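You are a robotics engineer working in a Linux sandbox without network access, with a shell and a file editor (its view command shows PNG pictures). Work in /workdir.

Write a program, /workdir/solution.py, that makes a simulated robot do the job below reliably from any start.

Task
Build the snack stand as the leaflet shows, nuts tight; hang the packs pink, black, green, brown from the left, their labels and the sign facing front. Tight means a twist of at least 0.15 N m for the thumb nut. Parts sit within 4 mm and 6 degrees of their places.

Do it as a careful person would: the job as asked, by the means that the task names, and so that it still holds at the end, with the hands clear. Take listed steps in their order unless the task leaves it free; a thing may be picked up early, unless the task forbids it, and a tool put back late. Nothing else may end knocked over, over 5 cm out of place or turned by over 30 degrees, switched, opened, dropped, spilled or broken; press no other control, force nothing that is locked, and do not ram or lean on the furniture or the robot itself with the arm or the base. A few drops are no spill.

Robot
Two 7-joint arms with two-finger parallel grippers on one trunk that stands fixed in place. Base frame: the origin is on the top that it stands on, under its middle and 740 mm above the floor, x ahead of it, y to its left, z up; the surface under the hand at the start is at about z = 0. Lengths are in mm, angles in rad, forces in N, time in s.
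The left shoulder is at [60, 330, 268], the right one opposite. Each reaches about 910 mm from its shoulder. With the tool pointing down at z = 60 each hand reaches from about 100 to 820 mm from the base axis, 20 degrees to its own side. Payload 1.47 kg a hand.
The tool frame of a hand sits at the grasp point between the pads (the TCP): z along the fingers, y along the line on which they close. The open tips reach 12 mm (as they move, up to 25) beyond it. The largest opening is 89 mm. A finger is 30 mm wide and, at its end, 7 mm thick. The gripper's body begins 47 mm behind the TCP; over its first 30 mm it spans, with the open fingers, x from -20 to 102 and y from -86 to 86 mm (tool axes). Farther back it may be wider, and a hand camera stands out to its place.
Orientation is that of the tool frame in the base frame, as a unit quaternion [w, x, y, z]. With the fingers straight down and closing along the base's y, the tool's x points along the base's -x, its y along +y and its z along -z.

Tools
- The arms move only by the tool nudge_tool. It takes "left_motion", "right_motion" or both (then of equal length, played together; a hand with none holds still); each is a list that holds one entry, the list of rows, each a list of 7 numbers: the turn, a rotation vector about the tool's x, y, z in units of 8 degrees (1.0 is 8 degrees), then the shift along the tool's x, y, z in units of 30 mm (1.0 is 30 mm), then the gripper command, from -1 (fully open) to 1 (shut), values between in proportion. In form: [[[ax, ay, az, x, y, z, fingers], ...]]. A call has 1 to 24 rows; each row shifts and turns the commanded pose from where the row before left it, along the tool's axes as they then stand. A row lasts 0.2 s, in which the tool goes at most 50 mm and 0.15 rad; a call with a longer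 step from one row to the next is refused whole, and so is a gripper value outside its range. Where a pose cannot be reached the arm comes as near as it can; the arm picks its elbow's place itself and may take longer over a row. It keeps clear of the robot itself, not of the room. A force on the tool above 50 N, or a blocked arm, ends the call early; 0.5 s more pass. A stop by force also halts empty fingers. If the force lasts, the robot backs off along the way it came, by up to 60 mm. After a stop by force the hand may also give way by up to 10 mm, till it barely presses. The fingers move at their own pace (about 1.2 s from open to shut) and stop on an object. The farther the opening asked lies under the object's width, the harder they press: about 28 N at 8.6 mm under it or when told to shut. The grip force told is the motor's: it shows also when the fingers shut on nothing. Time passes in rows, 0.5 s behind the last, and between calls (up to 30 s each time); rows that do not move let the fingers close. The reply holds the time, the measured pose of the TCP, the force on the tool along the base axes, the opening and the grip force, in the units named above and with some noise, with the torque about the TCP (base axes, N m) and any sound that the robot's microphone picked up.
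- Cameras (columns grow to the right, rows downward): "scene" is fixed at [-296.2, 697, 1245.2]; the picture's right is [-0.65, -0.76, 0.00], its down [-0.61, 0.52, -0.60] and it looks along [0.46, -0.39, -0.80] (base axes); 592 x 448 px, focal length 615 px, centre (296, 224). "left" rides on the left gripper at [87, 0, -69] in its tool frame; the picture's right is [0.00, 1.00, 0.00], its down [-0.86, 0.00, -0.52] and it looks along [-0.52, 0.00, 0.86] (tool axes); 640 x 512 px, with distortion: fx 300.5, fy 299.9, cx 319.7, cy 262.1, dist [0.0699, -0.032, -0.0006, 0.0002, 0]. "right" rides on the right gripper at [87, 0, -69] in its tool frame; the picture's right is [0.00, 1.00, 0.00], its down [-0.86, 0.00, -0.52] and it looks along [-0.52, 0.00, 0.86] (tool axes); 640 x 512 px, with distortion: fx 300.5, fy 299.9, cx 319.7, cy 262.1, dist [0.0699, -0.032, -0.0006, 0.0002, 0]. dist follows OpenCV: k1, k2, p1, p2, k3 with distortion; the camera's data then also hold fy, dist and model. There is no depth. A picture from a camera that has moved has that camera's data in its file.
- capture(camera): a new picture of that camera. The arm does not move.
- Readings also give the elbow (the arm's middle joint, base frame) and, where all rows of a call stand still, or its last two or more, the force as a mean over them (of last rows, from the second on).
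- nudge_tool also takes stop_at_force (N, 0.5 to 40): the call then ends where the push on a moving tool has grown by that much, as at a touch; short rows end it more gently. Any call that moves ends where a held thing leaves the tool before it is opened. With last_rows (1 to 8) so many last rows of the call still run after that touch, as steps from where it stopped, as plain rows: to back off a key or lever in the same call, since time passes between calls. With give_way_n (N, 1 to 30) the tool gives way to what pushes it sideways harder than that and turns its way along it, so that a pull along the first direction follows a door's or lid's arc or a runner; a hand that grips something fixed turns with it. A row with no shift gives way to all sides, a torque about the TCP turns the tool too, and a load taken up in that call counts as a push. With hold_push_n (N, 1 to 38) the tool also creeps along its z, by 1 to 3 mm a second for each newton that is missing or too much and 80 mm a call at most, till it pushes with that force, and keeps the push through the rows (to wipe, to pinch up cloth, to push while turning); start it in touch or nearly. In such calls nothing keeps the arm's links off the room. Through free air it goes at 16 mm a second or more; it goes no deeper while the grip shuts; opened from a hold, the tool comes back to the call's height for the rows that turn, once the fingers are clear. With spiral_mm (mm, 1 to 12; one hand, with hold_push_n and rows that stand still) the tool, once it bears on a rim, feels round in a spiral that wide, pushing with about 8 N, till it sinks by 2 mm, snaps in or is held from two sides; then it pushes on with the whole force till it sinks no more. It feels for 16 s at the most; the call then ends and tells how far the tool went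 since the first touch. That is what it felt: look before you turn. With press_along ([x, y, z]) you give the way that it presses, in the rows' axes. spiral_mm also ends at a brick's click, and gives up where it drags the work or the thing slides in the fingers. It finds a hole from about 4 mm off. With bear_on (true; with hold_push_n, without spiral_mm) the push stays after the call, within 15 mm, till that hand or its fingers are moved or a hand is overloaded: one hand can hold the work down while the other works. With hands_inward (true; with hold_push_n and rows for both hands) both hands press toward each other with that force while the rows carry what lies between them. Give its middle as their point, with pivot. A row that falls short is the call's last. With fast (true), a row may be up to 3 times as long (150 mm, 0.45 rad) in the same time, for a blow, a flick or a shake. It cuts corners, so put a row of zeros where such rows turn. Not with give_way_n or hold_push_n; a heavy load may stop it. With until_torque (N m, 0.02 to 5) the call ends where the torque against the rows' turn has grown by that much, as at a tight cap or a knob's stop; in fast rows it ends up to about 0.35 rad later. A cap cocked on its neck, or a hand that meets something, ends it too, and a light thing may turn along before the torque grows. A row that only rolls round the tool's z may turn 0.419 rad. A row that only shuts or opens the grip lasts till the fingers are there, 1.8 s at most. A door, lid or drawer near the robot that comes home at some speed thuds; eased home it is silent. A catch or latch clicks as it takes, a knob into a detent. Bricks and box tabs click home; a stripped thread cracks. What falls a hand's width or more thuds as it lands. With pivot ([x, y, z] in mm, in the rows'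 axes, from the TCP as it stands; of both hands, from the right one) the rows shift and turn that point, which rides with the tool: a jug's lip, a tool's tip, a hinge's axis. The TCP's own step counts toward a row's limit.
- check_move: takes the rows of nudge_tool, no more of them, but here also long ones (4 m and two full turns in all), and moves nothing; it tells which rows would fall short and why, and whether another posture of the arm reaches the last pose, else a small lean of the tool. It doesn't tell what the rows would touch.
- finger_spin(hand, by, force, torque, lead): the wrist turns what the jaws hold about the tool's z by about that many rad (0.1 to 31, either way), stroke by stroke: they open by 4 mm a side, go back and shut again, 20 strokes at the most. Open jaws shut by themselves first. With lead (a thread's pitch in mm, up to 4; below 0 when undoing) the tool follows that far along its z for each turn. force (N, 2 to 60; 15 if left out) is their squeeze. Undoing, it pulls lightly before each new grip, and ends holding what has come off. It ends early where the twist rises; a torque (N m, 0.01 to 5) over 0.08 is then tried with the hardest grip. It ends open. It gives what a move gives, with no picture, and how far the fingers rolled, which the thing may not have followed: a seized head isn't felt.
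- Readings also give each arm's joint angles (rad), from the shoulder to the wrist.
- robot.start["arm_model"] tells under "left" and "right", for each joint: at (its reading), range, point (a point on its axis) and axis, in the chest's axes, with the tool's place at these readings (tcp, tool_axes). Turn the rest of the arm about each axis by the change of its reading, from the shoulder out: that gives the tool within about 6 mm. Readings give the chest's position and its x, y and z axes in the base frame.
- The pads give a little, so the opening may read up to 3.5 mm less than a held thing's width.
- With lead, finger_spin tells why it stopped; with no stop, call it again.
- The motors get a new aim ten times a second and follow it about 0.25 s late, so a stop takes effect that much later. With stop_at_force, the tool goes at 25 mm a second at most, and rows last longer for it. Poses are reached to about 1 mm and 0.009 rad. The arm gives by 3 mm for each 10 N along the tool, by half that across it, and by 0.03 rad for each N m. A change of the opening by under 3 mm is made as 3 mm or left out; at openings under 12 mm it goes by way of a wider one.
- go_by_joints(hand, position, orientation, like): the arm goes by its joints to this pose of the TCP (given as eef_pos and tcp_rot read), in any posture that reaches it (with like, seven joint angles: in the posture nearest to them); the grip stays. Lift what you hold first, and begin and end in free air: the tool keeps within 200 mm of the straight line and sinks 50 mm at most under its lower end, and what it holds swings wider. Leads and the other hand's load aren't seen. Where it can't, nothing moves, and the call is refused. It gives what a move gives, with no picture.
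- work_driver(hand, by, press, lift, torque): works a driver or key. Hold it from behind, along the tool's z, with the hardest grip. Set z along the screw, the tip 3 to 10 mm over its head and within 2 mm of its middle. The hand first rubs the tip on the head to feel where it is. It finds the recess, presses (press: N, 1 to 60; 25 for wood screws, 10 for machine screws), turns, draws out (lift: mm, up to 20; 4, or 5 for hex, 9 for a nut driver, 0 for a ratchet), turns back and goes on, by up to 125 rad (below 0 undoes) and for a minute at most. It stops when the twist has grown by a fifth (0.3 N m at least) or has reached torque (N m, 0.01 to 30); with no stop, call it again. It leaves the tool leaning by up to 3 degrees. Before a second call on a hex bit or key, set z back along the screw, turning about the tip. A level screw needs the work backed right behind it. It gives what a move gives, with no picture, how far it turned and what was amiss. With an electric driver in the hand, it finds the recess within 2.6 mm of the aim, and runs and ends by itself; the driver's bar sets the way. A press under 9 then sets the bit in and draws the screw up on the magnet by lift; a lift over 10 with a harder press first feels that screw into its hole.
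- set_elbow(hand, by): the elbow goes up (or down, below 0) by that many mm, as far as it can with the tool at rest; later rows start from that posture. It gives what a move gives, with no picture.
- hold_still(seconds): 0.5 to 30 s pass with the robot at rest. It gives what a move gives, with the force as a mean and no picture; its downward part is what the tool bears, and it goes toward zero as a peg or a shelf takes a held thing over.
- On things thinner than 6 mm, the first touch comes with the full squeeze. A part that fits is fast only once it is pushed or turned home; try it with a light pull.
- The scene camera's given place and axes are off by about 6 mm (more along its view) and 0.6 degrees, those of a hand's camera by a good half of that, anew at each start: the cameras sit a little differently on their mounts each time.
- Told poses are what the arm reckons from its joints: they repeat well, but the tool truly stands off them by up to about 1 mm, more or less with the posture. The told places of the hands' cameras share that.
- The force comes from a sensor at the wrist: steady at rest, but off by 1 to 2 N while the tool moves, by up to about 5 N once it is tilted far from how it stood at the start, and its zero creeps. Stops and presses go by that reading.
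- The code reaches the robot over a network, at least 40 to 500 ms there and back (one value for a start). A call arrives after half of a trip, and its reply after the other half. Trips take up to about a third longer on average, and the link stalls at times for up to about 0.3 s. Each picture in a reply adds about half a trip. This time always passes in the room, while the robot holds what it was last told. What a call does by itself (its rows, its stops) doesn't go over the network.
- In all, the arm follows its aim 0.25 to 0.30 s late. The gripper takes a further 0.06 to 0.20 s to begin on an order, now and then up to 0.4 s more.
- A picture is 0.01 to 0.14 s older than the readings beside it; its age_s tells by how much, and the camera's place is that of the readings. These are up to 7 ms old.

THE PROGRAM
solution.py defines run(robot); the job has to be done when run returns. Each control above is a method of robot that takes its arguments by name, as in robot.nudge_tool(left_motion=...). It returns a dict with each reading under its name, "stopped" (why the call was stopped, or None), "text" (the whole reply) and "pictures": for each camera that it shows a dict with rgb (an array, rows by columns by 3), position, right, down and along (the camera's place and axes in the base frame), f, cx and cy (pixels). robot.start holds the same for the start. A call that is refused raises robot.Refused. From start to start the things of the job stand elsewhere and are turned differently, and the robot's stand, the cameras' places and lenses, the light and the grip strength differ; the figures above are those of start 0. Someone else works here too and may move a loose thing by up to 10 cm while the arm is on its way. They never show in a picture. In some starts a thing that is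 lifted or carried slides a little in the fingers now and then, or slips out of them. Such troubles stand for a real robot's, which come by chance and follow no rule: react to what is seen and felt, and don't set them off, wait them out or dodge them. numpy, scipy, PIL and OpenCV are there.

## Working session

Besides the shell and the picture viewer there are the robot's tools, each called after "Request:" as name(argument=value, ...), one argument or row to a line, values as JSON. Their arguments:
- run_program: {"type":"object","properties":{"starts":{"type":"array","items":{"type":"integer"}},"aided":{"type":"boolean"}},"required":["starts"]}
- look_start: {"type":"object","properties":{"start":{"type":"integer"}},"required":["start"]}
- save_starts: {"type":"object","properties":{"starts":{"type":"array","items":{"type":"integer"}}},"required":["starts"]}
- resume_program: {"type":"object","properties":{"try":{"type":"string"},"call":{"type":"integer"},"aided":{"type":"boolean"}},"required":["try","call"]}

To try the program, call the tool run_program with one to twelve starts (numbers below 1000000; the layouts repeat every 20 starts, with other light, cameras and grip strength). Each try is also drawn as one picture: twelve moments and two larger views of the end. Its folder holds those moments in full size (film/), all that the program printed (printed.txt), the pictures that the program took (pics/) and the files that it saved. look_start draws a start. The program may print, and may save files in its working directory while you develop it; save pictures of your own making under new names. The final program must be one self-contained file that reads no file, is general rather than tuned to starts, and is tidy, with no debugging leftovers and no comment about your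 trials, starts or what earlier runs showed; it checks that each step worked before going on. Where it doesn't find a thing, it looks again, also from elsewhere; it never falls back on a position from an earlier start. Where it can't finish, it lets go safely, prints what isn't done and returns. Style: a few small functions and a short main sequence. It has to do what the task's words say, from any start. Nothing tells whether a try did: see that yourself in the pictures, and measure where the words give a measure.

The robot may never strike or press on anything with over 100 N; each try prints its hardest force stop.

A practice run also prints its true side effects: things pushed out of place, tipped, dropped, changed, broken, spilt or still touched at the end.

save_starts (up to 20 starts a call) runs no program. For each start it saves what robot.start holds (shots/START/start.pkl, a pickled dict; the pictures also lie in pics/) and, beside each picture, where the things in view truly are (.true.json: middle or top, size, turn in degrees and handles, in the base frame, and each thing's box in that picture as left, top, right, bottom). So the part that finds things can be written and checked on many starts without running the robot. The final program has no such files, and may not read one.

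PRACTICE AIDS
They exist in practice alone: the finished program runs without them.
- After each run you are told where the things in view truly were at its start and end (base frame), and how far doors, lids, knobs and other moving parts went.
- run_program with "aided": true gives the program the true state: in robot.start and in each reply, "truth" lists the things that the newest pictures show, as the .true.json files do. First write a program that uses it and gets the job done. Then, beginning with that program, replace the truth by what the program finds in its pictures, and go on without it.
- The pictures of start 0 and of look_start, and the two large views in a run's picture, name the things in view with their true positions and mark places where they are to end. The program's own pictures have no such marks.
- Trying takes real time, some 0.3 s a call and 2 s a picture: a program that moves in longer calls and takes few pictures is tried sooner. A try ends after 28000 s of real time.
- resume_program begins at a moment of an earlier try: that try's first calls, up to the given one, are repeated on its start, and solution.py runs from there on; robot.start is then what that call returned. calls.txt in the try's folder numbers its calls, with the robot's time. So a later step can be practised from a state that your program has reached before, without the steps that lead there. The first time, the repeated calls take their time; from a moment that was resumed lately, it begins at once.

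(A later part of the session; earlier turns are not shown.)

```bash
cd /workdir && cat src/h_hands.py src/i_job.py
```

```text
# ---------------------------------------------------------------- taking, carrying and letting go

IN_HAND = (1.5, 0.4, 1.5, 1.0, 3, 1.0)
SPARE = 10.0


def grasp_at(point, width, yaw=0.0, pitch=0.0):
    """The tool pose that has the middle of its fingertips at the point, when the jaws are that far apart."""
    return pointing(point, yaw, pitch) @ shift(z=-tip_reach(width))


def pinches(height, face, width, yaws, pitches, spared=()):
    """Ways to pinch a part about a height on its z, by a face (half width, half height): cost, width and the tool's pose."""
    patch = np.array(list(itertools.product(np.linspace(-face[0], face[0], 9), [0], np.linspace(-face[1], face[1], 9))))
    found = []
    for pitch, aside, depth in itertools.product(pitches, range(-12, 13, 3), np.arange(-4.5, 10, 1.5)):
        pad = pointing((0, 0, 0), 0, pitch) @ shift(aside, 0, depth)
        x, _, z = apply(inv(pad), patch).T
        share = np.mean((np.abs(x) < 14) & (z < 0))
        if share > 0.25 and all(abs(x) > 19 or z > 3 for x, _, z in (apply(inv(pad), (0, 0, up - height)) for up in spared)):
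            found += [(1 / share + abs(aside) / 10, width, flat(height * Z, yaw) @ pad @ shift(z=-tip_reach(width))) for yaw in yaws]
    return found


def leaning(tools):
    """For each tool pose, a cost for its lean; infinite where that is too much."""
    lean = np.degrees(np.arccos(np.clip(-tools[:, 2, 2], -1, 1)))
    return np.where((lean < 57) & (np.abs(tools[:, 2, 1]) < 0.55), lean / 12, np.inf)


def crowding(room, part, tools, widths):
    """For each tool pose at a part, a cost for its lean and the open hand's lack of room; infinite where it won't do."""
    others, costs = [thing for thing in room if thing is not part and thing.name != "clutter"], leaning(tools)
    hands = {width: hand_balls(width + SPARE) for width in set(widths)}
    balls = np.array([placed(tool, hands[width]) for tool, width in zip(tools, widths)])
    for height in (-0.5, 5, 12, 25, 45, 70):
        left = np.isfinite(costs)
        if left.any():
            gaps = clearance(others, balls[left] + (0, 0, height, 0)).min(1)
            costs[left] += np.where(gaps > 0.9, 0.1 * np.maximum(0, 5 - gaps) ** 2 * (height > 0), np.inf)
    return costs


def approach(pose):
    """The poses by which a hand comes to a grasp: high over it, just short of it, and there."""
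    return shift(z=max(45, 98 - pose[2, 3])) @ pose, shift(z=25) @ pose, pose


def plan_grasp(arm, part, goals, skew=0.0, lead=np.eye(4)):
    """A good grasp with which the arm can bring the part to one of the goals: the grasp, its width and that goal.

    With skew the hand comes turned by so many degrees, and the jaws set the part square.
    The lead is a pose beside the goal, in its frame, that has to be in reach too."""
    def reaches(tool):
        key = tuple(np.round(tool[:3] / (0.1, 0.1, 0.1, 60)).flat)
        if key not in hopeless and not len(arm.choices(approach(tool)[0], approach(tool)[1:], 0.06)):
            hopeless.add(key)
        return key not in hopeless

    costs, widths, grasps = map(np.array, zip(*part.grasps))
    tools, hopeless = part.rest @ grasps @ turn(Z, skew), set()
    costs += sum(6 * (norm(((tools - missed) / (1, 1, 1, 30)).reshape(-1, 16)) < 1) for missed in part.misses)
    order = np.argsort(costs + leaning(tools))[:np.isfinite(leaning(tools)).sum()]
    for batch in (order[first:first + 300] for first in range(0, len(order), 300)):
        totals = costs[batch] + crowding(arm.room, part, tools[batch], widths[batch])
        for k in filter(lambda k: reaches(tools[k]), batch[np.argsort(totals)[:np.isfinite(totals).sum()]]):
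            ends = crowding(arm.room, part, np.array(goals) @ grasps[k], [widths[k]] * len(goals))
            for j in np.argsort(ends, kind="stable")[:np.isfinite(ends).sum()]:
                if reaches(goals[j] @ grasps[k]) and reaches(goals[j] @ lead @ grasps[k]):
                    return grasps[k], widths[k], goals[j]
    return None


def take(part, grasps, width, opening, slack, later=()):
    """Grips the part with each of these hands at its grasp (in the part's frame), after a last look from above."""
    part.rest, seen = part.pose, {}
    for arm, grasp in grasps.items():
        arm.grip(opening)
        high, *rest = approach(part.rest @ grasp)
        if not arm.travel(high, rest + [part.rest @ change @ grasp for change in later]):
            raise Failed(f"the {arm.side} hand can't reach the {part.name}")
    for arm, grasp in grasps.items():
        part.check([arm.capture()], slack, frame(part.rest[:3, :3].T, part.core))
        seen[arm] = approach(part.rest @ grasp)
    if not any(move({arm: poses[k] for arm, poses in seen.items()}, step, stop_at_force=6) for k, step in ((1, 5), (2, 3))):
        play({arm: [(arm.aim, 0)] for arm in grasps})
        if all(-2 < arm.width - width < 2 for arm in grasps):
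            part.origin = part.origin if part.grips else part.rest
            for arm, grasp in grasps.items():
                part.grips[arm], arm.narrowest = inv(grasp), width - 2
            return
        play({arm: [(arm.aim, opening)] for arm in grasps})
    part.misses += [poses[2] for poses in seen.values()]
    move({arm: poses[0] for arm, poses in seen.items()}, 12)
    raise Failed(f"the {part.name} was missed")


def carry(part, goal, step=20.0, **options):
    """Moves the hands that hold the part so that it goes straight to the goal."""
    start = part.pose
    count = max(stages(arm.aim, goal @ inv(start) @ arm.aim, step, step / 5) for arm in part.grips)
    return play({arm: [(pose @ inv(start) @ arm.aim, arm.asked) for pose in between(start, goal, count)]
                 for arm in part.grips}, **options)


def bring(part, goals, *then):
    """Takes a part in one hand through free air to the first of the goals that works; the moves after it are in its frame."""
    (arm, grip), = part.grips.items()
    if not any(arm.travel(goal @ inv(grip), [goal @ change @ inv(grip) for change in then], upright=True) for goal in goals):
        raise Failed(f"there is no free way for the {part.name}")


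def actual(part, arm=None):
    """Where a held part is, by the measured place of (one of) its hands."""
    arm = arm or next(iter(part.grips))
    return arm.here @ part.grips[arm]


def regard(arm, part, pictures=None):
    """Measures how the part sits in the hand, also where it has slid. Gives the pictures."""
    pictures, about, held = pictures or [arm.capture()], inv(part.grips[arm]), actual(part, arm)
    pose, score = fit(part, held, pictures, IN_HAND, about, (5, 3, 2, 2))
    note(part.name, "in hand", pose, score, untwist(inv(held @ about) @ pose @ about))
    if score < 0.7:
        slid = [held @ about @ twist((x, 0, z, 0, angle, 0)) @ inv(about)
                for x in (-5, 0, 5) for z in (-4, 0, 4, 8, 12) for angle in (-12, 0, 12)]
        other, better = best_fit(part, slid, pictures, 2 * np.array(IN_HAND), about)
        note(part.name, "slid?", other, better, untwist(inv(held @ about) @ other @ about))
        pose = other if better > score + 0.15 else pose
    part.grips[arm] = inv(arm.here) @ pose
    return pictures


def lower(part, goal, force):
    """Lowers a held part to the goal, or till it bears with that force. Tells how far over the goal it then is."""
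    end = shift(z=-0.55 * force) @ goal
    carry(part, end, np.clip(norm((end - part.pose)[:3, 3]) / 23, 1, 5), stop_at_force=force)
    return actual(part)[2, 3] - goal[2, 3]


def enter(part, goals, depth):
    """Tries one goal after the other, each that deep in an opening, till the part goes in. Gives the one that worked."""
    for goal in goals:
        carry(part, shift(z=max(depth + 2, (part.pose - goal)[2, 3])) @ goal)
        left = lower(part, goal, 3.5)
        note("enter", left)
        if left < depth / 2:
            return goal
        carry(part, shift(z=3) @ part.pose)
    raise Failed(f"the {part.name} doesn't go in")


def press_home(part, seat, force):
    left = lower(part, seat, force)
    note("home", left)
    if abs(left) > 2.8:
        raise Failed(f"the {part.name} doesn't go home")


def dither(goal, x, y, count=13):
    """Poses to try in turn: the goal, then others by steps of x and y along its axes."""
    steps = itertools.product(range(-4, 5) if x else [0], range(-4, 5) if y else [0])
    return [goal @ shift(i * x, j * y) for i, j in sorted(steps, key=norm)[:count]]


def let_go(part, opening, away=60.0):
    """Opens the hands that hold the part and raises them."""
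    hands, part.rest, part.grips = list(part.grips), actual(part), {}
    for arm in hands:
        arm.narrowest = -np.inf
    play({arm: [(arm.aim, opening)] for arm in hands})
    move({arm: shift(z=away) @ arm.aim for arm in hands}, 12)


def verify(part, seat, pictures, slack, limits=(3, 3, 3, 6, 6, 6)):
    """Checks that the pictures show the part at its seat, and counts it as fitted."""
    part.rest, part.fitted = seat, False
    part.check(pictures, slack)
    if (np.abs(untwist(inv(seat) @ part.rest)) > limits).any():
        raise Failed(f"the {part.name} doesn't sit as it should")
    part.fitted = True


# ---------------------------------------------------------------- the job

STANDING = (2.5, 1.5, 0.3, 0.05, 0.5, 0.4)
POST_GRASPS = [(abs(wrap(yaw)) / 200, 16.0, grasp_at((0, 0, 143), 16, yaw, pitch) @ shift(z=-back)) for yaw in range(0, 360, 30)
               for pitch, back in ((0, 0), (-15, 0), (15, 0), (-30, 0), (-45, 0), (-45, 5))]
NUT_GRASPS = pinches(6, (3.5, 5.5), 25.6, range(0, 360, 20), range(-36, 37, 12))
HOOK_GRASPS = (pinches(24, (7, 6.5), 16.6, (0, 180), range(-135, 136, 15))
               + pinches(23, (8, 7.5), 14.6, (90, -90), range(-135, 136, 15), [7.9]))
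PACK_GRASPS = [(0.5 + side / 2, 3.0, shift(0, 25 * side, -7) @ turn(X, -lean * side) @ grasp_at((0, 0, 0), 3, yaw))
               for side in (1, -1) for lean in range(0, 57, 8) for yaw in (90, -90)]


class Job:
    """The two arms and all that stands around them."""

    def __init__(self, robot):
        self.base = Part("base", BASE, [20], (380, 470), BOTH_WAYS)
        self.board = Part("parts board", BOARD, [4], (240, 320), [way @ turn(Z, 90) @ shift(112) for way in BOTH_WAYS])
        self.rail = Part("rail", RAIL, [30], (360, 470), [way @ shift(z=14) for way in BOTH_WAYS])
        self.sign = Part("sign", SIGN, [85], (250, 440), [shift(z=5)], (15, 15, 0.5, 0.5, 3, 5))
        self.leaflet = Part("leaflet", LEAFLET, [10], (400, 650), [shift(x, y, 6) @ turn(Y, 30) for x in (-95, -70)
                                                                   for y in (-60, -40, -20, 0)], (20, 20, 1, 1, 2, 3))
        self.posts = [Part("post", POST, grasps=POST_GRASPS) for _ in SOCKETS]
        self.nuts = [Part("thumb nut", NUT, [12], (16, 40), dither(shift(z=2), 7, 7, 9), (6, 6, 3, 8, 8, 1), NUT_GRASPS) for _ in HOLES]
        self.hooks = [Part("hook", HOOK, [10, 20, 30], (8, 38), [shift(z=2 + 3 * (lie[2, 2] > 0.5)) @ lie for lie in HOOK_LIES], (8, 8, 8, 15, 15, 15), HOOK_GRASPS) for _ in NOTCHES]
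        self.packs = [Part(paint + " pack", pack_shape(paint), [143], (55, 100), [shift(z=136.5)], (8, 8, 1, 1, 1, 8), PACK_GRASPS)
                      for paint in ("pink", "black", "green", "brown")]
        self.side_wall = Thing("side wall", [(None, [box(-500, 900, -400, 0, 0, 1200)])], shift(y=-520))
        self.clutter = Thing("clutter", [(None, [box(130, 680, -700, 700, -300, 0)])], shift(z=215))
        self.walls = Thing("walls", WALLS, np.eye(4))
        self.room = [self.walls, self.side_wall, self.clutter, self.base, self.board, self.rail, self.sign,
                     self.leaflet, *self.posts, *self.nuts, *self.hooks, *self.packs]
        self.parts = [*self.posts, self.rail, *self.nuts, *self.hooks, *self.packs, self.sign]
        self.letdowns, self.surveys, reading = [], 0, dict(robot.start)
        self.left, self.right = self.arms = [Arm(robot, side, reading, self.room) for side in ("left", "right")]
        self.left.other, self.right.other = self.right, self.left


def survey(job):
    """Finds the parts on the table. What is already built goes with the base."""
    before, job.clutter.rest = job.base.rest, shift(z=215)
    job.leaflet.rest = flat((480, 330, 0)) @ turn(Y, 30) if before is None else job.leaflet.rest
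    pictures = overview(job.left, 25 * job.surveys) + overview(job.right, 25 * job.surveys)
    job.surveys += 1
    for part in (job.base, job.board, job.rail, job.sign, job.leaflet):
        if not part.fitted and not part.spot(pictures) and part.rest is None:
            raise Failed(f"the {part.name} is not to be seen")
    if before is not None and norm((job.base.rest - before)[:3, 3]) > 5:
        for part in (part for part in job.parts if part.fitted):
            part.rest = job.base.rest @ inv(before) @ part.rest
    for post, stand in zip(job.posts, POST_STANDS):
        post.rest = post.rest if post.fitted else job.board.rest @ stand
    round_up(job, pictures)
    find_packs(job, [pack for pack in job.packs if not pack.fitted], pictures[-3:])
    job.clutter.rest = shift(z=58)


def find_packs(job, packs, pictures):
    spots = [spot[:3, 3] for pack in packs for spot in pack.spots(pictures) if spot[1, 3] < job.base.rest[1, 3] - 230]
    if spots:
        middle = np.mean(spots, 0) + 130 * Z
        job.side_wall.rest = shift(y=min(job.side_wall.rest[1, 3], middle[1] - 200))
        pictures = look(job.right, middle, 280, 40, (180, 0, 150, 30, -150, -30))
        park(job.right)
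    for pack in packs:
        if not pack.spot(pictures) and pack.rest is None:
            raise Failed(f"the {pack.name} is not to be seen")


# ---------------------------------------------------------------- posts, rail and sign

def set_post(job, post, place):
    arm, socket = job.left, Part("socket", SOCKET)
    socket.rest = job.base.rest @ place
    if not post.grips:
        post.check(look(arm, apply(post.rest, (0, 0, 170)), 200, 25, (-90, 0, 90)), (2, 2, 0.5, 1, 1, 0.1))
        goals = [flat(socket.rest[:3, 3] + 15 * Z, yaw) for yaw in sorted(range(-180, 180, 30), key=abs)]
        if not (plan := plan_grasp(arm, post, goals)):
            raise Failed("there is no room to grasp the post")
        grasp, width, post.goal = plan
        take(post, {arm: grasp}, width, 32, (1, 1, 0.3, 0.5, 0.5, 0.1))
        carry(post, shift(z=70) @ post.pose, 8)
    bring(post, [shift(z=30) @ post.goal @ turn(Z, yaw) for yaw in (0, -30, 30)], shift(z=-75))
    carry(post, shift(z=-30) @ post.pose, 5, stop_at_force=5)
    socket.check(regard(arm, post), (3, 3, 0.1, 0.1, 0.1, 0.1))
    goal = enter(post, dither(flat(socket.rest[:3, 3] - 7 * Z, yaw_of(post.pose)), 0.8, 0.8), 7)
    press_home(post, shift(z=-23) @ goal, 8)
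    let_go(post, 30)
    verify(post, flat(socket.rest[:3, 3] - 30 * Z), [arm.capture()], (1, 1, 1, 0.5, 0.5, 0.1), (4, 4, 3, 3, 3, 9))


def lift_long(job, part, seat, height, width):
    """Takes the rail or the sign in both hands, the right way round, and holds it just behind and over its seat."""
    sides = np.sign(seat[1, 1]) * np.array([1, -1])
    grasps = {arm: grasp_at((0, 95 * side, height), width, -90 * side) for arm, side in zip(job.arms, sides)}
    aside, slack = seat @ shift(32, 0, 34), (3, 3, 0.5, 0.3, 2, 1)
    if not part.grips:
        raised = shift(z=215 - part.rest[2, 3]) @ part.rest
        if part.rest[1, 1] * seat[1, 1] > 0:
            take(part, grasps, width, 14, slack, [inv(part.rest) @ pose for pose in (raised, aside)])
        else:
            take(part, {job.left: grasps[job.left]}, width, 14, slack, [inv(part.rest) @ raised])
        carry(part, shift(z=32) @ part.pose, 4)
        carry(part, shift(z=215 - part.pose[2, 3]) @ part.pose)
    if len(part.grips) == 1:
        free = next(arm for arm in job.arms if arm not in part.grips)
        park(free)
        meeting = shift(30, 0, 30) @ aside
        bring(part, [meeting], inv(meeting) @ seat)
        regard(free.other, part)
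        carry(part, meeting)
        take(part, {free: grasps[free]}, width, 14, slack, [inv(meeting) @ seat])
    carry(part, shift(z=max(0, (aside - part.pose)[2, 3])) @ part.pose)
    carry(part, aside)


def bridge(job, part, seat, half, depth, marks, step):
    """Lowers a long part by that depth into a seat at each of its ends, the left one first.

    For each hand, a mark is a part that shows where the seat is, the seat's point on it and how far that part may be off."""
    def spanning(left, right, at, side):
        along = unit(left - right) * facing
        back = unit(np.cross(along, Z))
        return frame(np.c_[back, along, np.cross(back, along)], at - side * facing * half * along)

    def near(point, x, y):
        return [pose[:3, 3] for pose in dither(frame(seat[:3, :3], point), x, y, 21)]

    facing, rims = np.sign(seat[1, 1]), []
    for arm, side, (mark, point, slack) in zip(job.arms, (1, -1), marks):
        mark.check(regard(arm, part), slack)
        rims.append(apply(mark.rest, point))
    for k, (arm, side) in enumerate(zip(job.arms, (1, -1))):
        end = (0, side * facing * half, 0)
        rims[k] = np.r_[(rims[k] + apply(actual(part), end) - apply(actual(part, arm), end))[:2], seat[2, 3] + depth]
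    (left, right), inward = rims, 0 if step[1] else 3
    note("rims", left, right, norm(left - right))
    goal = enter(part, [spanning(left, right + 9 * Z, end - 7 * Z, 1) @ shift(y=-inward * facing) for end in near(left, *step)], 7)
    left = apply(goal, (0, facing * half, -9))
    goal = enter(part, [spanning(left, end - 7 * Z, end - 7 * Z, -1) for end in near(right, step[0], 1.0)], 7)
    seat = flat(np.r_[goal[:2, 3], seat[2, 3]], yaw_of(goal))
    press_home(part, seat, 8)
    let_go(part, 20)
    verify(part, seat, [arm.capture() for arm in job.arms], (2, 2, 2, 0.5, 2, 0.5), (4, 4, 3, 1, 6, 2))


def set_rail(job, rail):
    seat = job.base.rest @ shift(22.5, 0, 178)
    lift_long(job, rail, seat, 16.5, 5.8)
    posts = sorted(job.posts, key=lambda post: -post.rest[1, 3])
    bridge(job, rail, seat, 190, 21, [(post, (0, 0, 193), (1.5, 1.5, 0.2, 0.7, 0.7, 0.1)) for post in posts], (1.2, 1.2))


def set_sign(job, sign):
    seat = job.rail.rest @ SLOT
    if not sign.grips:
        park(*job.arms)
    lift_long(job, sign, seat, 72, 4)
    ends = [apply(SLOT, (0, 161 * side * np.sign(seat[1, 1]), 26)) for side in (1, -1)]
    bridge(job, sign, seat, 161, 26, [(job.rail, end, STANDING) for end in ends], (0.6, 0))
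```

```bash
cd /workdir && cat src/j_small.py src/k_main.py src/zdev.py; cat solution.py exp.py; cat devlib.py; cat lg
```

```text
# ---------------------------------------------------------------- nuts and hooks

def settle(job, part):
    """Sets a small part down on what lies right under it: pictures tell its height less well than its place."""
    gaps = []
    for ground in (job.walls, job.board, job.base):
        points, (low, high) = apply(inv(ground.rest) @ part.rest, part.balls()[:, None, :3]), ground.bounds.swapaxes(0, 1)
        gaps += list((points - high)[((points > low) & (points < high))[..., :2].all(-1), 2])
    part.rest = shift(z=-min((gap for gap in gaps if abs(gap) < 3.8), default=0)) @ part.rest


def sightings(job, model, pictures, near, reach):
    """The scores and poses at which the pictures show a small part like the model, within that reach of a place."""
    seeds, found = [], []
    for spot in model.spots(pictures) + model.spots(pictures, 0.3):
        if norm(spot[:2, 3] - near[:2]) < reach and all(norm(spot[:3, 3] - seed) > 7 for seed in seeds):
            seeds.append(spot[:3, 3])
            levels = [0] + [top - 2 for ground, top in ((job.base, 22), (job.board, 30)) if ground.distance(seeds[-1] + top * Z) < 8]
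            pose, score = best_fit(model, [shift(z=z) @ spot @ way for z in levels for way in model.ways], pictures, model.slack)
            depth, across, _ = apply(inv(job.leaflet.rest) @ pose, model.core)
            if score > 0.2 and -8 < apply(pose, model.core)[2] < 70 and (depth < -12 or abs(across) > 215):
                found.append((score, pose))
    return found


def round_up(job, pictures, near=np.zeros(3), reach=np.inf):
    """Gives the loose nuts and hooks, the likeliest first, the places at which the pictures show them within that reach."""
    def rank(entry):
        middle = apply(entry[1], kind[0].core)
        return job.board.distance(middle, 999.0) / 2000 + sum(norm(middle - place) < 15 for place in job.letdowns) / 4 - entry[0]

    for kind in (job.nuts, job.hooks):
        loose = [part for part in kind if not part.fitted]
        found = sightings(job, kind[0], pictures, near, reach + 15) if loose else []
        found += [(min(part.score, 0.5), part.rest) for part in loose if part.rest is not None and norm(part.middle - near) > reach]
        found.sort(key=lambda entry: -entry[0])
        middles = [apply(pose, kind[0].core) for _, pose in found]
        found = [(score, pose) for k, (score, pose) in enumerate(found)
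                 if all(norm(middles[k] - other) > (13 if score >= 0.5 else 22) for other in middles[:k])]
        for part, (part.score, part.rest) in zip(loose, sorted(found, key=rank) + 4 * [(0.0, None)]):
            if part.rest is not None:
                settle(job, part)
                note("round up", part.name, part.middle.round(), part.rest, part.score)


def inspect(job, kind):
    """Looks at the likeliest loose part of a kind from close by, or for it anew. Gives those that it could measure."""
    first = next(part for part in kind if not part.fitted)
    for attempt in range(6):
        if first.rest is not None:
            near = first.middle
            round_up(job, look(job.left, near, yaws=np.array(AROUND) + 25 * attempt, count=3), near, 60)
            if measured := [part for part in kind if not part.fitted and part.score > 0.55]:
                return measured
            job.letdowns.append(near)
        if first.rest is None or attempt % 2:
            round_up(job, overview(job.left, 40 * attempt) + (overview(job.right, 40 * attempt) if attempt else []))
    raise Failed(f"a {first.name} is not to be found")


def offer(part, goal):
    """Carries a part to just beside its goal, where the camera sees both. Gives the picture."""
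    (arm, grip), = part.grips.items()
    poses = approach(goal @ inv(grip))
    if not any(arm.travel(frame(at=-aside * unit(poses[0][:3, 0] * (1, 1, 0))) @ poses[0], poses) for aside in (25, 12, 0)):
        raise Failed(f"there is no free way for the {part.name}")
    return regard(arm, part)


def choose(job, measured, seats, lies):
    """One of the measured parts with a plan for it: to a seat, else onto the posts' block to be taken anew, upright if possible."""
    small = job.nuts + job.hooks + [job.walls]
    for skew, aim, part in itertools.product((0, 7, -7, 14, -14), ("seat", "upright", "lying"), measured):
        stops = [job.board.rest @ shift(z=30) @ lie for lie in lies]
        stops = [stop for stop in stops if clearance(small, placed(stop, part.balls()), [part]).min() > 3]
        goals = {"seat": seats if skew == 0 else [], "upright": [stop for stop in stops if stop[2, 2] > 0.9],
                 "lying": [stop for stop in stops if stop[1, 2] > 0.8 and (part.middle[2] < 33 or part.rest[1, 2] < 0.7)]}[aim]
        if goals and (plan := plan_grasp(job.left, part, goals, skew)):
            note("plan", aim, skew, plan[1], part.rest @ plan[0], plan[2] @ plan[0])
            return part, aim == "seat", skew, plan
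    job.letdowns += [part.middle for part in measured]
    raise Failed(f"there is no room to grasp a {measured[0].name}")


def fetch(job, part, kind, seats, lies):
    """Takes a loose part of a kind so that it can go to one of the seats, and notes that seat as its goal."""
    arm = job.left
    for _ in range(4):
        measured = inspect(job, kind)
        arm.grip(part.grasps[0][1] + SPARE)
        chosen, direct, skew, (grasp, width, part.goal) = choose(job, measured, seats, lies)
        part.rest, chosen.rest = chosen.rest, part.rest
        take(part, {arm: grasp @ turn(Z, skew)}, width, width + SPARE, (2, 2, 0.1, 1, 1, 3))
        part.grips[arm] = inv(grasp)
        carry(part, shift(z=24) @ part.pose, 4)
        arm.move(shift(z=max(30, 115 - arm.aim[2, 3])) @ arm.aim)
        if direct:
            return
        offer(part, part.goal)
        carry(part, shift(z=15) @ part.goal)
        lower(part, part.goal, 2.5)
        let_go(part, width + SPARE)
    raise Failed(f"the {part.name} can't be turned as needed")


def set_nut(job, nut, post):
    """Sets a nut on a post's stud, down to where the thread begins."""
    park(job.right)
    if not nut.grips:
        fetch(job, nut, job.nuts, [post.rest @ shift(z=186) @ turn(Z, yaw) for yaw in range(0, 360, 20)], [np.eye(4)])
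    post.check(offer(nut, nut.goal), (1.5, 1.5, 0.1, 0.7, 0.7, 0.1))
    seat = enter(nut, dither(flat(apply(post.rest, (0, 0, 186)), yaw_of(nut.goal)), 0.9, 0.9), 7)
    let_go(nut, 36)
    verify(nut, seat, [job.left.capture()], (1, 1, 3, 2, 2, 0.1))


def tighten(job, nut, hole):
    """Runs a nut down in short strokes, for the rail leaves the fingers little room, and tightens it.

    Each stroke presses down, so that the loose post doesn't turn along."""
    def tool(angle, press=0.0):
        return shift(z=-press) @ start @ turn(Z, angle)

    plate = job.rail.rest @ hole @ shift(z=8)
    arm = job.left if plate[1, 3] > job.rail.rest[1, 3] else job.right
    park(arm.other)
    grasp = grasp_at(np.r_[nut.rest[:2, 3], plate[2, 3] + 5], 26, yaw_of(plate) - 90 * np.sign(hole[1, 3]) + 23)
    take(nut, {arm: inv(nut.rest) @ grasp}, 25.6, 34, (2, 2, 0.3, 0.1, 0.1, 0.1), [turn(Z, -46)])
    nut.grips, start, most = {}, arm.aim, 0.0
    stroke = [(tool(0), 0), (tool(0, 4), 0), (tool(23, 4), 0), (tool(46, 4), 0),
              (tool(46), 0), (tool(46), 33), (tool(23), 33), (tool(0), 33)]
    for _ in range(25):
        if play({arm: 3 * stroke}, until_torque=0.12):
            arm.grip(33)
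            arm.move(start)
            zero = arm.torque[2]
            play({arm: stroke[:2]})
            for angle in range(4, 46, 4):
                arm.move(tool(angle, 4))
                if (most := max(most, arm.torque[2] - zero)) > 0.28:
                    break
            arm.move(shift(z=4) @ arm.aim)
            arm.grip(33)
            arm.move(start)
            if most > 0.2:
                break
    arm.narrowest = -np.inf
    arm.move(shift(z=60) @ start, 12)
    note("twist", most)
    verify(nut, flat(np.r_[nut.rest[:2, 3], plate[2, 3]]), [arm.capture()], (1.5, 1.5, 3, 1, 1, 0.1))
    if most <= 0.2:
        raise Failed("a nut doesn't get tight")


def set_hook(job, hook, notch):
    """Sets a hook astride the rail, then into its notch."""
    park(job.right)
    if not hook.grips:
        fetch(job, hook, job.hooks, [job.rail.rest @ notch], HOOK_LIES)
    job.rail.check(offer(hook, job.rail.rest @ notch), STANDING)
    astride = enter(hook, dither(job.rail.rest @ notch @ shift(z=8), 1, 0, 7), 17)
    enter(hook, dither(astride @ shift(z=-8), 0, 1), 6)
    let_go(hook, 24)
    verify(hook, job.rail.rest @ notch, [job.left.capture()], (1.5, 2, 2, 3, 3, 3), (3, 3, 3, 6, 8, 8))


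# ---------------------------------------------------------------- packs

THREADING = ((-62, 0, 14), (-50, 0, 14), (-39, 0, 8), (-25, 0, 8))
HANGING = np.array([-25, 0, 2.7])


def set_pack(job, pack, hook):
    """The right hand threads a pack on a hook, while the left one's camera looks on."""
    def at(point):
        return frame(job.rail.rest[:3, :3], apply(hook.rest, point))

    arm = job.right
    park(job.left)
    if not pack.grips:
        if not (plan := plan_grasp(arm, pack, [at(HANGING)], lead=shift(-62))):
            raise Failed(f"there is no room to grasp the {pack.name}")
        take(pack, {arm: plan[0]}, 3.0, 20, (3, 1, 0.3, 0.3, 1, 3), [shift(z=165)])
        carry(pack, shift(z=165) @ pack.pose, 10)
    bring(pack, [at(THREADING[0]) @ shift(-22)], shift(60))
    carry(pack, at(THREADING[0]), 5, stop_at_force=3)
    job.left.grip(14)
    yaws = (-150, -135, 180, -120) if arm.aim[1, 3] < pack.pose[1, 3] else (165, 180, -165, -150, -135)
    pictures = look(job.left, pack.pose[:3, 3], 290, 55, yaws, 1)
    hook.check(regard(arm, pack, pictures), (0.7, 1, 0.5, 1, 2, 3))
    carry(pack, at(THREADING[0]))
    if any(carry(pack, at(point), 2, stop_at_force=3) for point in THREADING[1:]) \
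            or lower(pack, at(HANGING - 8 * Z), 3) < 2:
        carry(pack, at(THREADING[-1]))
        for point in THREADING[-2::-1]:
            carry(pack, at(point))
        raise Failed(f"the {pack.name} missed its hook")
    let_go(pack, 14)
    verify(pack, at(HANGING), [job.left.capture()], (6, 2, 2, 4, 4, 6), (15, 6, 5, 12, 12, 25))


# ---------------------------------------------------------------- the main sequence

def draw_back(arm):
    """Frees a hand that has no proper hold. What is still caught in its fingers is first lowered till it bears."""
    if arm.asked == 0:
        if arm.width > 1.5:
            arm.move(shift(z=min(0, 30 - arm.aim[2, 3])) @ arm.aim, 4, stop_at_force=3)
        arm.narrowest = -np.inf
        arm.grip(max(14, arm.width + SPARE))
    if arm.aim[2, 3] < 400:
        arm.move(shift(z=60) @ arm.aim, 5, stop_at_force=10)


def put_back(part):
    """Takes a held part back to where it came from."""
    above = shift(z=60) @ part.origin
    if len(part.grips) > 1:
        carry(part, shift(z=max(0, (part.pose - above)[2, 3])) @ above)
    else:
        bring(part, [above], inv(above) @ part.origin)
        regard(next(iter(part.grips)), part)
        carry(part, above)
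    lower(part, part.origin, 3)
    let_go(part, max(14, max(arm.width for arm in part.grips) + SPARE))


def recover(job, part, keep):
    """After a mishap: backs the hands off and, unless the part stays in hand, looks where things are now."""
    for arm in job.arms:
        if arm not in part.grips:
            draw_back(arm)
    if part.grips:
        carry(part, shift(z=45) @ part.pose, 4, stop_at_force=12)
    if part.grips and not keep:
        put_back(part)
    if not part.grips:
        park(*job.arms)
        survey(job)


def persist(job, step, part, *arguments):
    """Does a step, and tries it again after a mishap."""
    for attempt in range(6):
        try:
            if attempt:
                recover(job, part, keep=attempt % 3 > 0)
            return step(job, part, *arguments)
        except (Failed, job.left.robot.Refused) as trouble:
            print(f"{part.name}: {trouble}")
    raise Failed(f"the {part.name} could not be fitted")


def steps(job):
    yield from ((set_post, post, socket) for post, socket in zip(job.posts, SOCKETS))
    yield set_rail, job.rail
    yield from ((set_nut, nut, post) for nut, post in zip(job.nuts, job.posts))
    yield from ((tighten, nut, hole) for nut, hole in zip(job.nuts, HOLES))
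    yield from ((set_hook, hook, notch) for hook, notch in zip(job.hooks, NOTCHES))
    yield from ((set_pack, pack, hook) for pack, hook in zip(job.packs, job.hooks))
    yield set_sign, job.sign
# development wrappers: logging + picture dumps + checkpoints
import pickle,builtins,time,os,traceback
np.set_printoptions(precision=3,suppress=True,linewidth=200)
_log=open('log.txt','w')
def log(*a,**k): builtins.print(*a,**k,file=_log,flush=True)
def print(*a): log('PRINT',*a); builtins.print(*a)
def show(T): return f"{T[:3,3].round(1)} y{yaw_of(T):.1f} z{T[:3,2].round(3)[:2]}"
def note(*a): log('    *',*[show(x) if np.shape(x)==(4,4) else round(float(x),2) if isinstance(x,(float,np.floating)) else x for x in a])
_N=[0]; CAP=[1900]
_call=Arm.call
def call(self,control,**kw):
    if self.reading['t']>CAP[0]: raise RuntimeError('dev time cap')
    _N[0]+=1
    try: s=_call(self,control,**kw)
    except self.robot.Refused as e:
        _N[0]-=1; log('   REFUSED',control,np.round(kw.get('position',[]),0),np.round(kw.get('like',[]),2),str(e)[:300]); raise
    o={k:v for k,v in kw.items() if k not in('left_motion','right_motion','position','orientation','like','hand')}
    r=self.reading; _TRUTH.append((_N[0],r.get('truth')))
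    extra=[l for l in r['text'].split('\n') if not l.startswith(('t:','left_','right_','chest','left joints','right joints','stopped'))]
    for a in [self]+[self.other]*(self.other.side+'_motion' in kw):
        T=a.pose; n=len(kw.get(a.side+'_motion',[[]])[0])
        log(f"  #{_N[0]} {a.side[0]} {control[:5]}{n or ''} t{r['t']} p{T[:3,3].round(1)} y{yaw_of(T@DOWN):.1f} z{T[:3,2].round(3)[:2]} w{a.width}/{r[a.side+'_gripper_force']:.0f} F{a.force} M{a.torque}",(str(a.joints.round(1))+('' if np.abs(a.joints-kw['like']).max()<0.15 else ' UNLIKE '+str(np.round(kw['like'],1)))) if control[:2]=='go' else '',o or '',(s or '')[:170],' | '.join(extra)[:300])
    return s
Arm.call=call
_TRUTH=[]
_cap=Arm.capture
class _Spy:
    def __init__(s,robot): s.robot=robot
    def capture(s,**k): s.r=s.robot.capture(**k); return s.r
def capture(self,name=None):
    _N[0]+=1
    robot=self.robot; self.robot=spy=_Spy(robot); p=_cap(self); self.robot=robot
    r=dict(spy.r); data=dict(r['pictures'][self.side]); r['pictures']={self.side:data}; p.truth=r.get('truth')
    r['side']=self.side; r['reading']={k:v for k,v in self.reading.items() if k not in('pictures','text','truth','arm_model')}; r['mount']=self.mount; r['aim']=self.aim
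    r['things']=[(t.name,t.pose,{a.side:g for a,g in t.grips.items()}) for t in self.room]; r['other']=(self.other.pose,self.other.width)
    name=name or '%03d%s'%(_N[0],self.side[0]); p.name=name
    cv2.imwrite(name+'.png',data['rgb'][...,::-1]); data['rgb']=None
    pickle.dump(r,open(name+'.pkl','wb')); log(f'  #{_N[0]} picture',name)
    return p
Arm.capture=capture
def checkpoint(job,name):
    log(f'== {name} after call {_N[0]} t{job.left.reading["t"]} cpu{time.process_time():.0f}')
    pickle.dump(dict(n=_N[0],things=[(t.rest,{a.side:g for a,g in t.grips.items()}) for t in job.room],arms={a.side:(a.aim,a.asked,a.mount) for a in(job.left,job.right)},model=job.left.reading['arm_model'],fitted=[getattr(t,'fitted',None) for t in job.room],extra=[{k:getattr(t,k) for k in('origin','goal','misses') if hasattr(t,k)} for t in job.room],narrow=[a.narrowest for a in job.arms],reading={k:v for k,v in job.left.reading.items() if k not in('pictures','truth')},
        pictures=[getattr(p,'name',None) for p in getattr(job,'pictures',[])],dir=getattr(job,'picdir',os.getcwd())),open(f'state_{name}.pkl','wb'))
def restore(robot,run,name):
    s=pickle.load(open(f'/workdir/runs/{run}/state_{name}.pkl','rb'))
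    class R: start={**s['reading'],**robot.start}
    job=Job(R); _N[0]=s['n']
    for a in(job.left,job.right): a.robot=robot; a.aim,a.asked,a.mount=s['arms'][a.side]
    for t,(rest,g) in zip(job.room,s['things']): t.rest=rest; t.grips={getattr(job,k):v for k,v in g.items()}
    for t,f in zip(job.room,s.get('fitted',())): t.fitted=f
    for t,e in zip(job.room,s.get('extra',())): t.__dict__.update(e)
    for a,n in zip(job.arms,s.get('narrow',())): a.narrowest=n
    if 'extra' not in s and name not in('survey','posts'):
        for t in job.posts+[job.rail]: t.fitted=True
    job.surveys=1
    return job

def drive(robot,run=None,name=None,first=0,last=99):
    """runs steps first..last, from a checkpoint if given"""
    if run: job=restore(robot,run,name)
    else: job=Job(robot); survey(job); checkpoint(job,'s0')
    for k,(step,*args) in enumerate(steps(job)):
        if first<=k<=last:
            log(f'-- step {k} {step.__name__}'); persist(job,step,*args); checkpoint(job,f's{k+1}')
    for a in job.arms: park(a)
    return job

_persist=persist
def persist(job,step,part,*a):
    """dev: give up after 3 failures of one step"""
    n=[0]
    def counted(*b):
        n[0]+=1
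        if n[0]>3: raise RuntimeError('dev: 3 failures')
        return step(*b)
    return _persist(job,counted,part,*a)
import glob
for f in sorted(glob.glob('/workdir/src/[a-y]_*.py'))+['/workdir/src/zdev.py','/workdir/exp.py']: exec(compile(open(f).read(),f,'exec'))
_run=run
def run(robot):
    try: _run(robot)
    except Exception as e:
        log(traceback.format_exc()); builtins.print('CRASH',repr(e)[:200])
def run(robot):
    drive(robot)
import pickle,glob,sys,json,os,time
for f in sorted(glob.glob('/workdir/src/[a-y]_*.py')): exec(compile(open(f).read(),f,'exec'))
np.set_printoptions(precision=2,suppress=True,linewidth=170)
def load(f,mount=None):
    r=pickle.load(open(f,'rb')); s=r['side']; d=r['pictures'][s]
    if d['rgb'] is None: d['rgb']=cv2.imread(f[:-4]+'.png')[...,::-1]
    p=Picture(d,r['reading'][s+'_eef_pos'],r['reading'][s+'_grip_width'],r.get('mount',MOUNT) if mount is None else mount); p.r=r; p.name=f; return p
def truth(st):
    th={}
    for c in ['scene','left','right']:
        for t in json.load(open(f'/workdir/shots/{st%20}/pics/000_{c}.true.json'))['things']: th[(t['name'],tuple(t['centre']))]=t
    return list(th.values())
SET=sorted(glob.glob('/workdir/runs/012_start*'))
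def rtruth(run,name): return sorted([t for t in json.load(open(run+'/truth.json')) if name in t['name']],key=lambda t:t['centre'][1])
def surveypics(run,s):
    m=load(run+('/posts_0.pkl' if s=='l' else '/endr_0.pkl')).r['mount']
    return [load(f'{run}/{s}{k}.pkl',m) for k in range(3)]
def crop(p,at,half,sc,dots=(),img=None):
    c=p.pixels(np.array(at,float)); h=np.broadcast_to(half,2); M=np.array([[-sc,0,sc*(c[0]+h[0])],[0,-sc,sc*(c[1]+h[1])]])
    im=cv2.warpAffine(p.rgb if img is None else img,M,(int(2*h[0]*sc),int(2*h[1]*sc)),flags=cv2.INTER_CUBIC)
    for pts,col in dots:
        if len(pts):
            for u,v in p.pixels(pts)@M[:,:2].T+M[:,2]: cv2.circle(im,(int(u*4),int(v*4)),4,col,-1,cv2.LINE_AA,2)
    return im
def sheet(ims,cols,out='/workdir/tmp/a.png'):
    h=max(i.shape[0] for i in ims); w=max(i.shape[1] for i in ims); W=np.zeros((h*((len(ims)+cols-1)//cols),w*cols,3),np.uint8)
    for k,i in enumerate(ims): W[k//cols*h:k//cols*h+i.shape[0],k%cols*w:k%cols*w+i.shape[1]]=i if i.ndim==3 else i[...,None]
    cv2.imwrite(out,W[...,::-1])
def over(p,thing,pose,at,half,sc,spacing=2.5):
    shape=thing if isinstance(thing,Thing) else Thing("x",thing)
    return crop(p,apply(pose,at),half,sc,[(apply(pose,pts),(0,255,255) if k%2==0 else (0,255,0)) for k,(paint,pts,n) in enumerate(visible_outline(shape,pose,p,spacing))])
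def tpose(t,z=0): return flat((*t['centre'][:2],z),t['yaw']+90)
def show(T): return f"{T[:3,3].round(1)} yaw {yaw_of(T):.1f} z{T[:3,2].round(3)[:2]}"
def note(*a): pass
class _R: start=pickle.load(open('/workdir/shots/0/start.pkl','rb'))
def loadj(run,n,job=None):
    """picture number n of a run with the job's state at that time"""
    f=glob.glob(f'/workdir/runs/{run}/{n:03d}?.pkl')[0]; p=load(f); r=p.r; job=job or Job(_R)
    for t,(name,pose,g) in zip(job.room,r['things']): t.rest=pose; t.grips={}; t.g=g
    p.screens+=[(t,t.rest,t.solids) for t in job.room if t.rest is not None and t.shape[0][0]]+[(None,r['other'][0],finger_solids(r['other'][1]))]
    p.here=frame(r['aim'][:3,:3],p.tool[:3,3]); p.job=job
    return p
def verbose():
    global note
    def note(*a): print('    *',*[show(x) if np.shape(x)==(4,4) else round(float(x),2) if isinstance(x,(float,np.floating)) else x for x in a])
def layout(st,rng=None):
    """a Job whose things stand as in the saved start, with posts and rail already built"""
    class R: start=pickle.load(open(f'/workdir/shots/{st}/start.pkl','rb'))
    job=Job(R); T=truth(st); g=lambda n:[t for t in T if n in t['name']]
    job.base.rest=tpose(g('stand base')[0]); 
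    ps=g('post'); job.board.rest=flat(np.mean([p['centre'] for p in ps],0)*(1,1,0),wrap(2*(ps[0]['yaw']+90))/2)
    job.sign.rest=tpose(g('stand sign')[0],5); job.clutter.rest=shift(z=58)
    job.leaflet.rest=flat((job.board.rest[0,3]+60,job.board.rest[1,3]+20,6))@turn(Y,30)
    for p,S in zip(job.posts,SOCKETS): p.rest=job.base.rest@S@shift(z=-30)
    job.rail.rest=job.base.rest@shift(22.5,0,178)
    for p,n in zip(job.packs,('pink','spiral','green','chocolate')):
        if g(n): p.rest=tpose(g(n)[0],136.5); p.rest=flat(p.rest[:3,3],wrap(2*yaw_of(p.rest))/2)
    job.side_wall.rest=shift(y=min(-520,np.mean([p.rest[1,3] for p in job.packs if p.rest is not None])-200))
    for p,t in zip(job.nuts,g('nut')): p.rest=flat(t['centre'])@shift(z=-6)
    for p,t in zip(job.hooks,g('hook')):
        z=t['centre'][2]; lie=np.eye(4) if t['tilt']<45 else turn(Y,90) if z>25 else turn(X,90*(1 if rng is None else rng.choice([-1,1])))
        yaw=t['yaw']+90 if rng is None or z in(26,27) else rng.uniform(0,360)
        p.rest=flat(t['centre'],yaw)@lie@shift(22,0,-15.3)
    for a in (job.left,job.right):
        side=np.sign(a.chain.points[0][1]); P=pointing((160,330*side,600),-120*side); q=a.chain.postures(P); q=q[np.abs(q[:,2]).argmin()]
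        a.reading[a.side+'_joint angles']=q
    return job
def state(run,name):
    """the Job as it stood at a checkpoint of a run (offline)"""
    s=pickle.load(open(glob.glob(f'/workdir/runs/{run}*')[-1]+f'/state_{name}.pkl','rb'))
    class R: start=s['reading']
    job=Job(R)
    for a in(job.left,job.right): a.aim,a.asked,a.mount=s['arms'][a.side]
    for t,(rest,g) in zip(job.room,s['things']): t.rest=rest; t.grips={getattr(job,k):v for k,v in g.items()}
    for t,f in zip(job.room,s.get('fitted',())): t.fitted=f
    return job
#!/bin/bash
# lg run [from-pattern] [lines] : compact log view
f=$(ls -d /workdir/runs/$1* | tail -1)/log.txt
if [ -n "$2" ]; then sed -n "/$2/,\$p" $f; else cat $f; fi | head -${3:-400} | sed -E 's/\[ +/[/g; s/ +\]/]/g; s/ +/ /g; s/ M\[-?0\.[0-9]* -?0\.[0-9]* -?0\.[0-9]*\] \[/ [/; s/the force on the tool changed by as much.*/F/; s/\{.stop_at_force.: ([0-9.]+)\}/saf\1/' | cut -c1-${W:-190}
```

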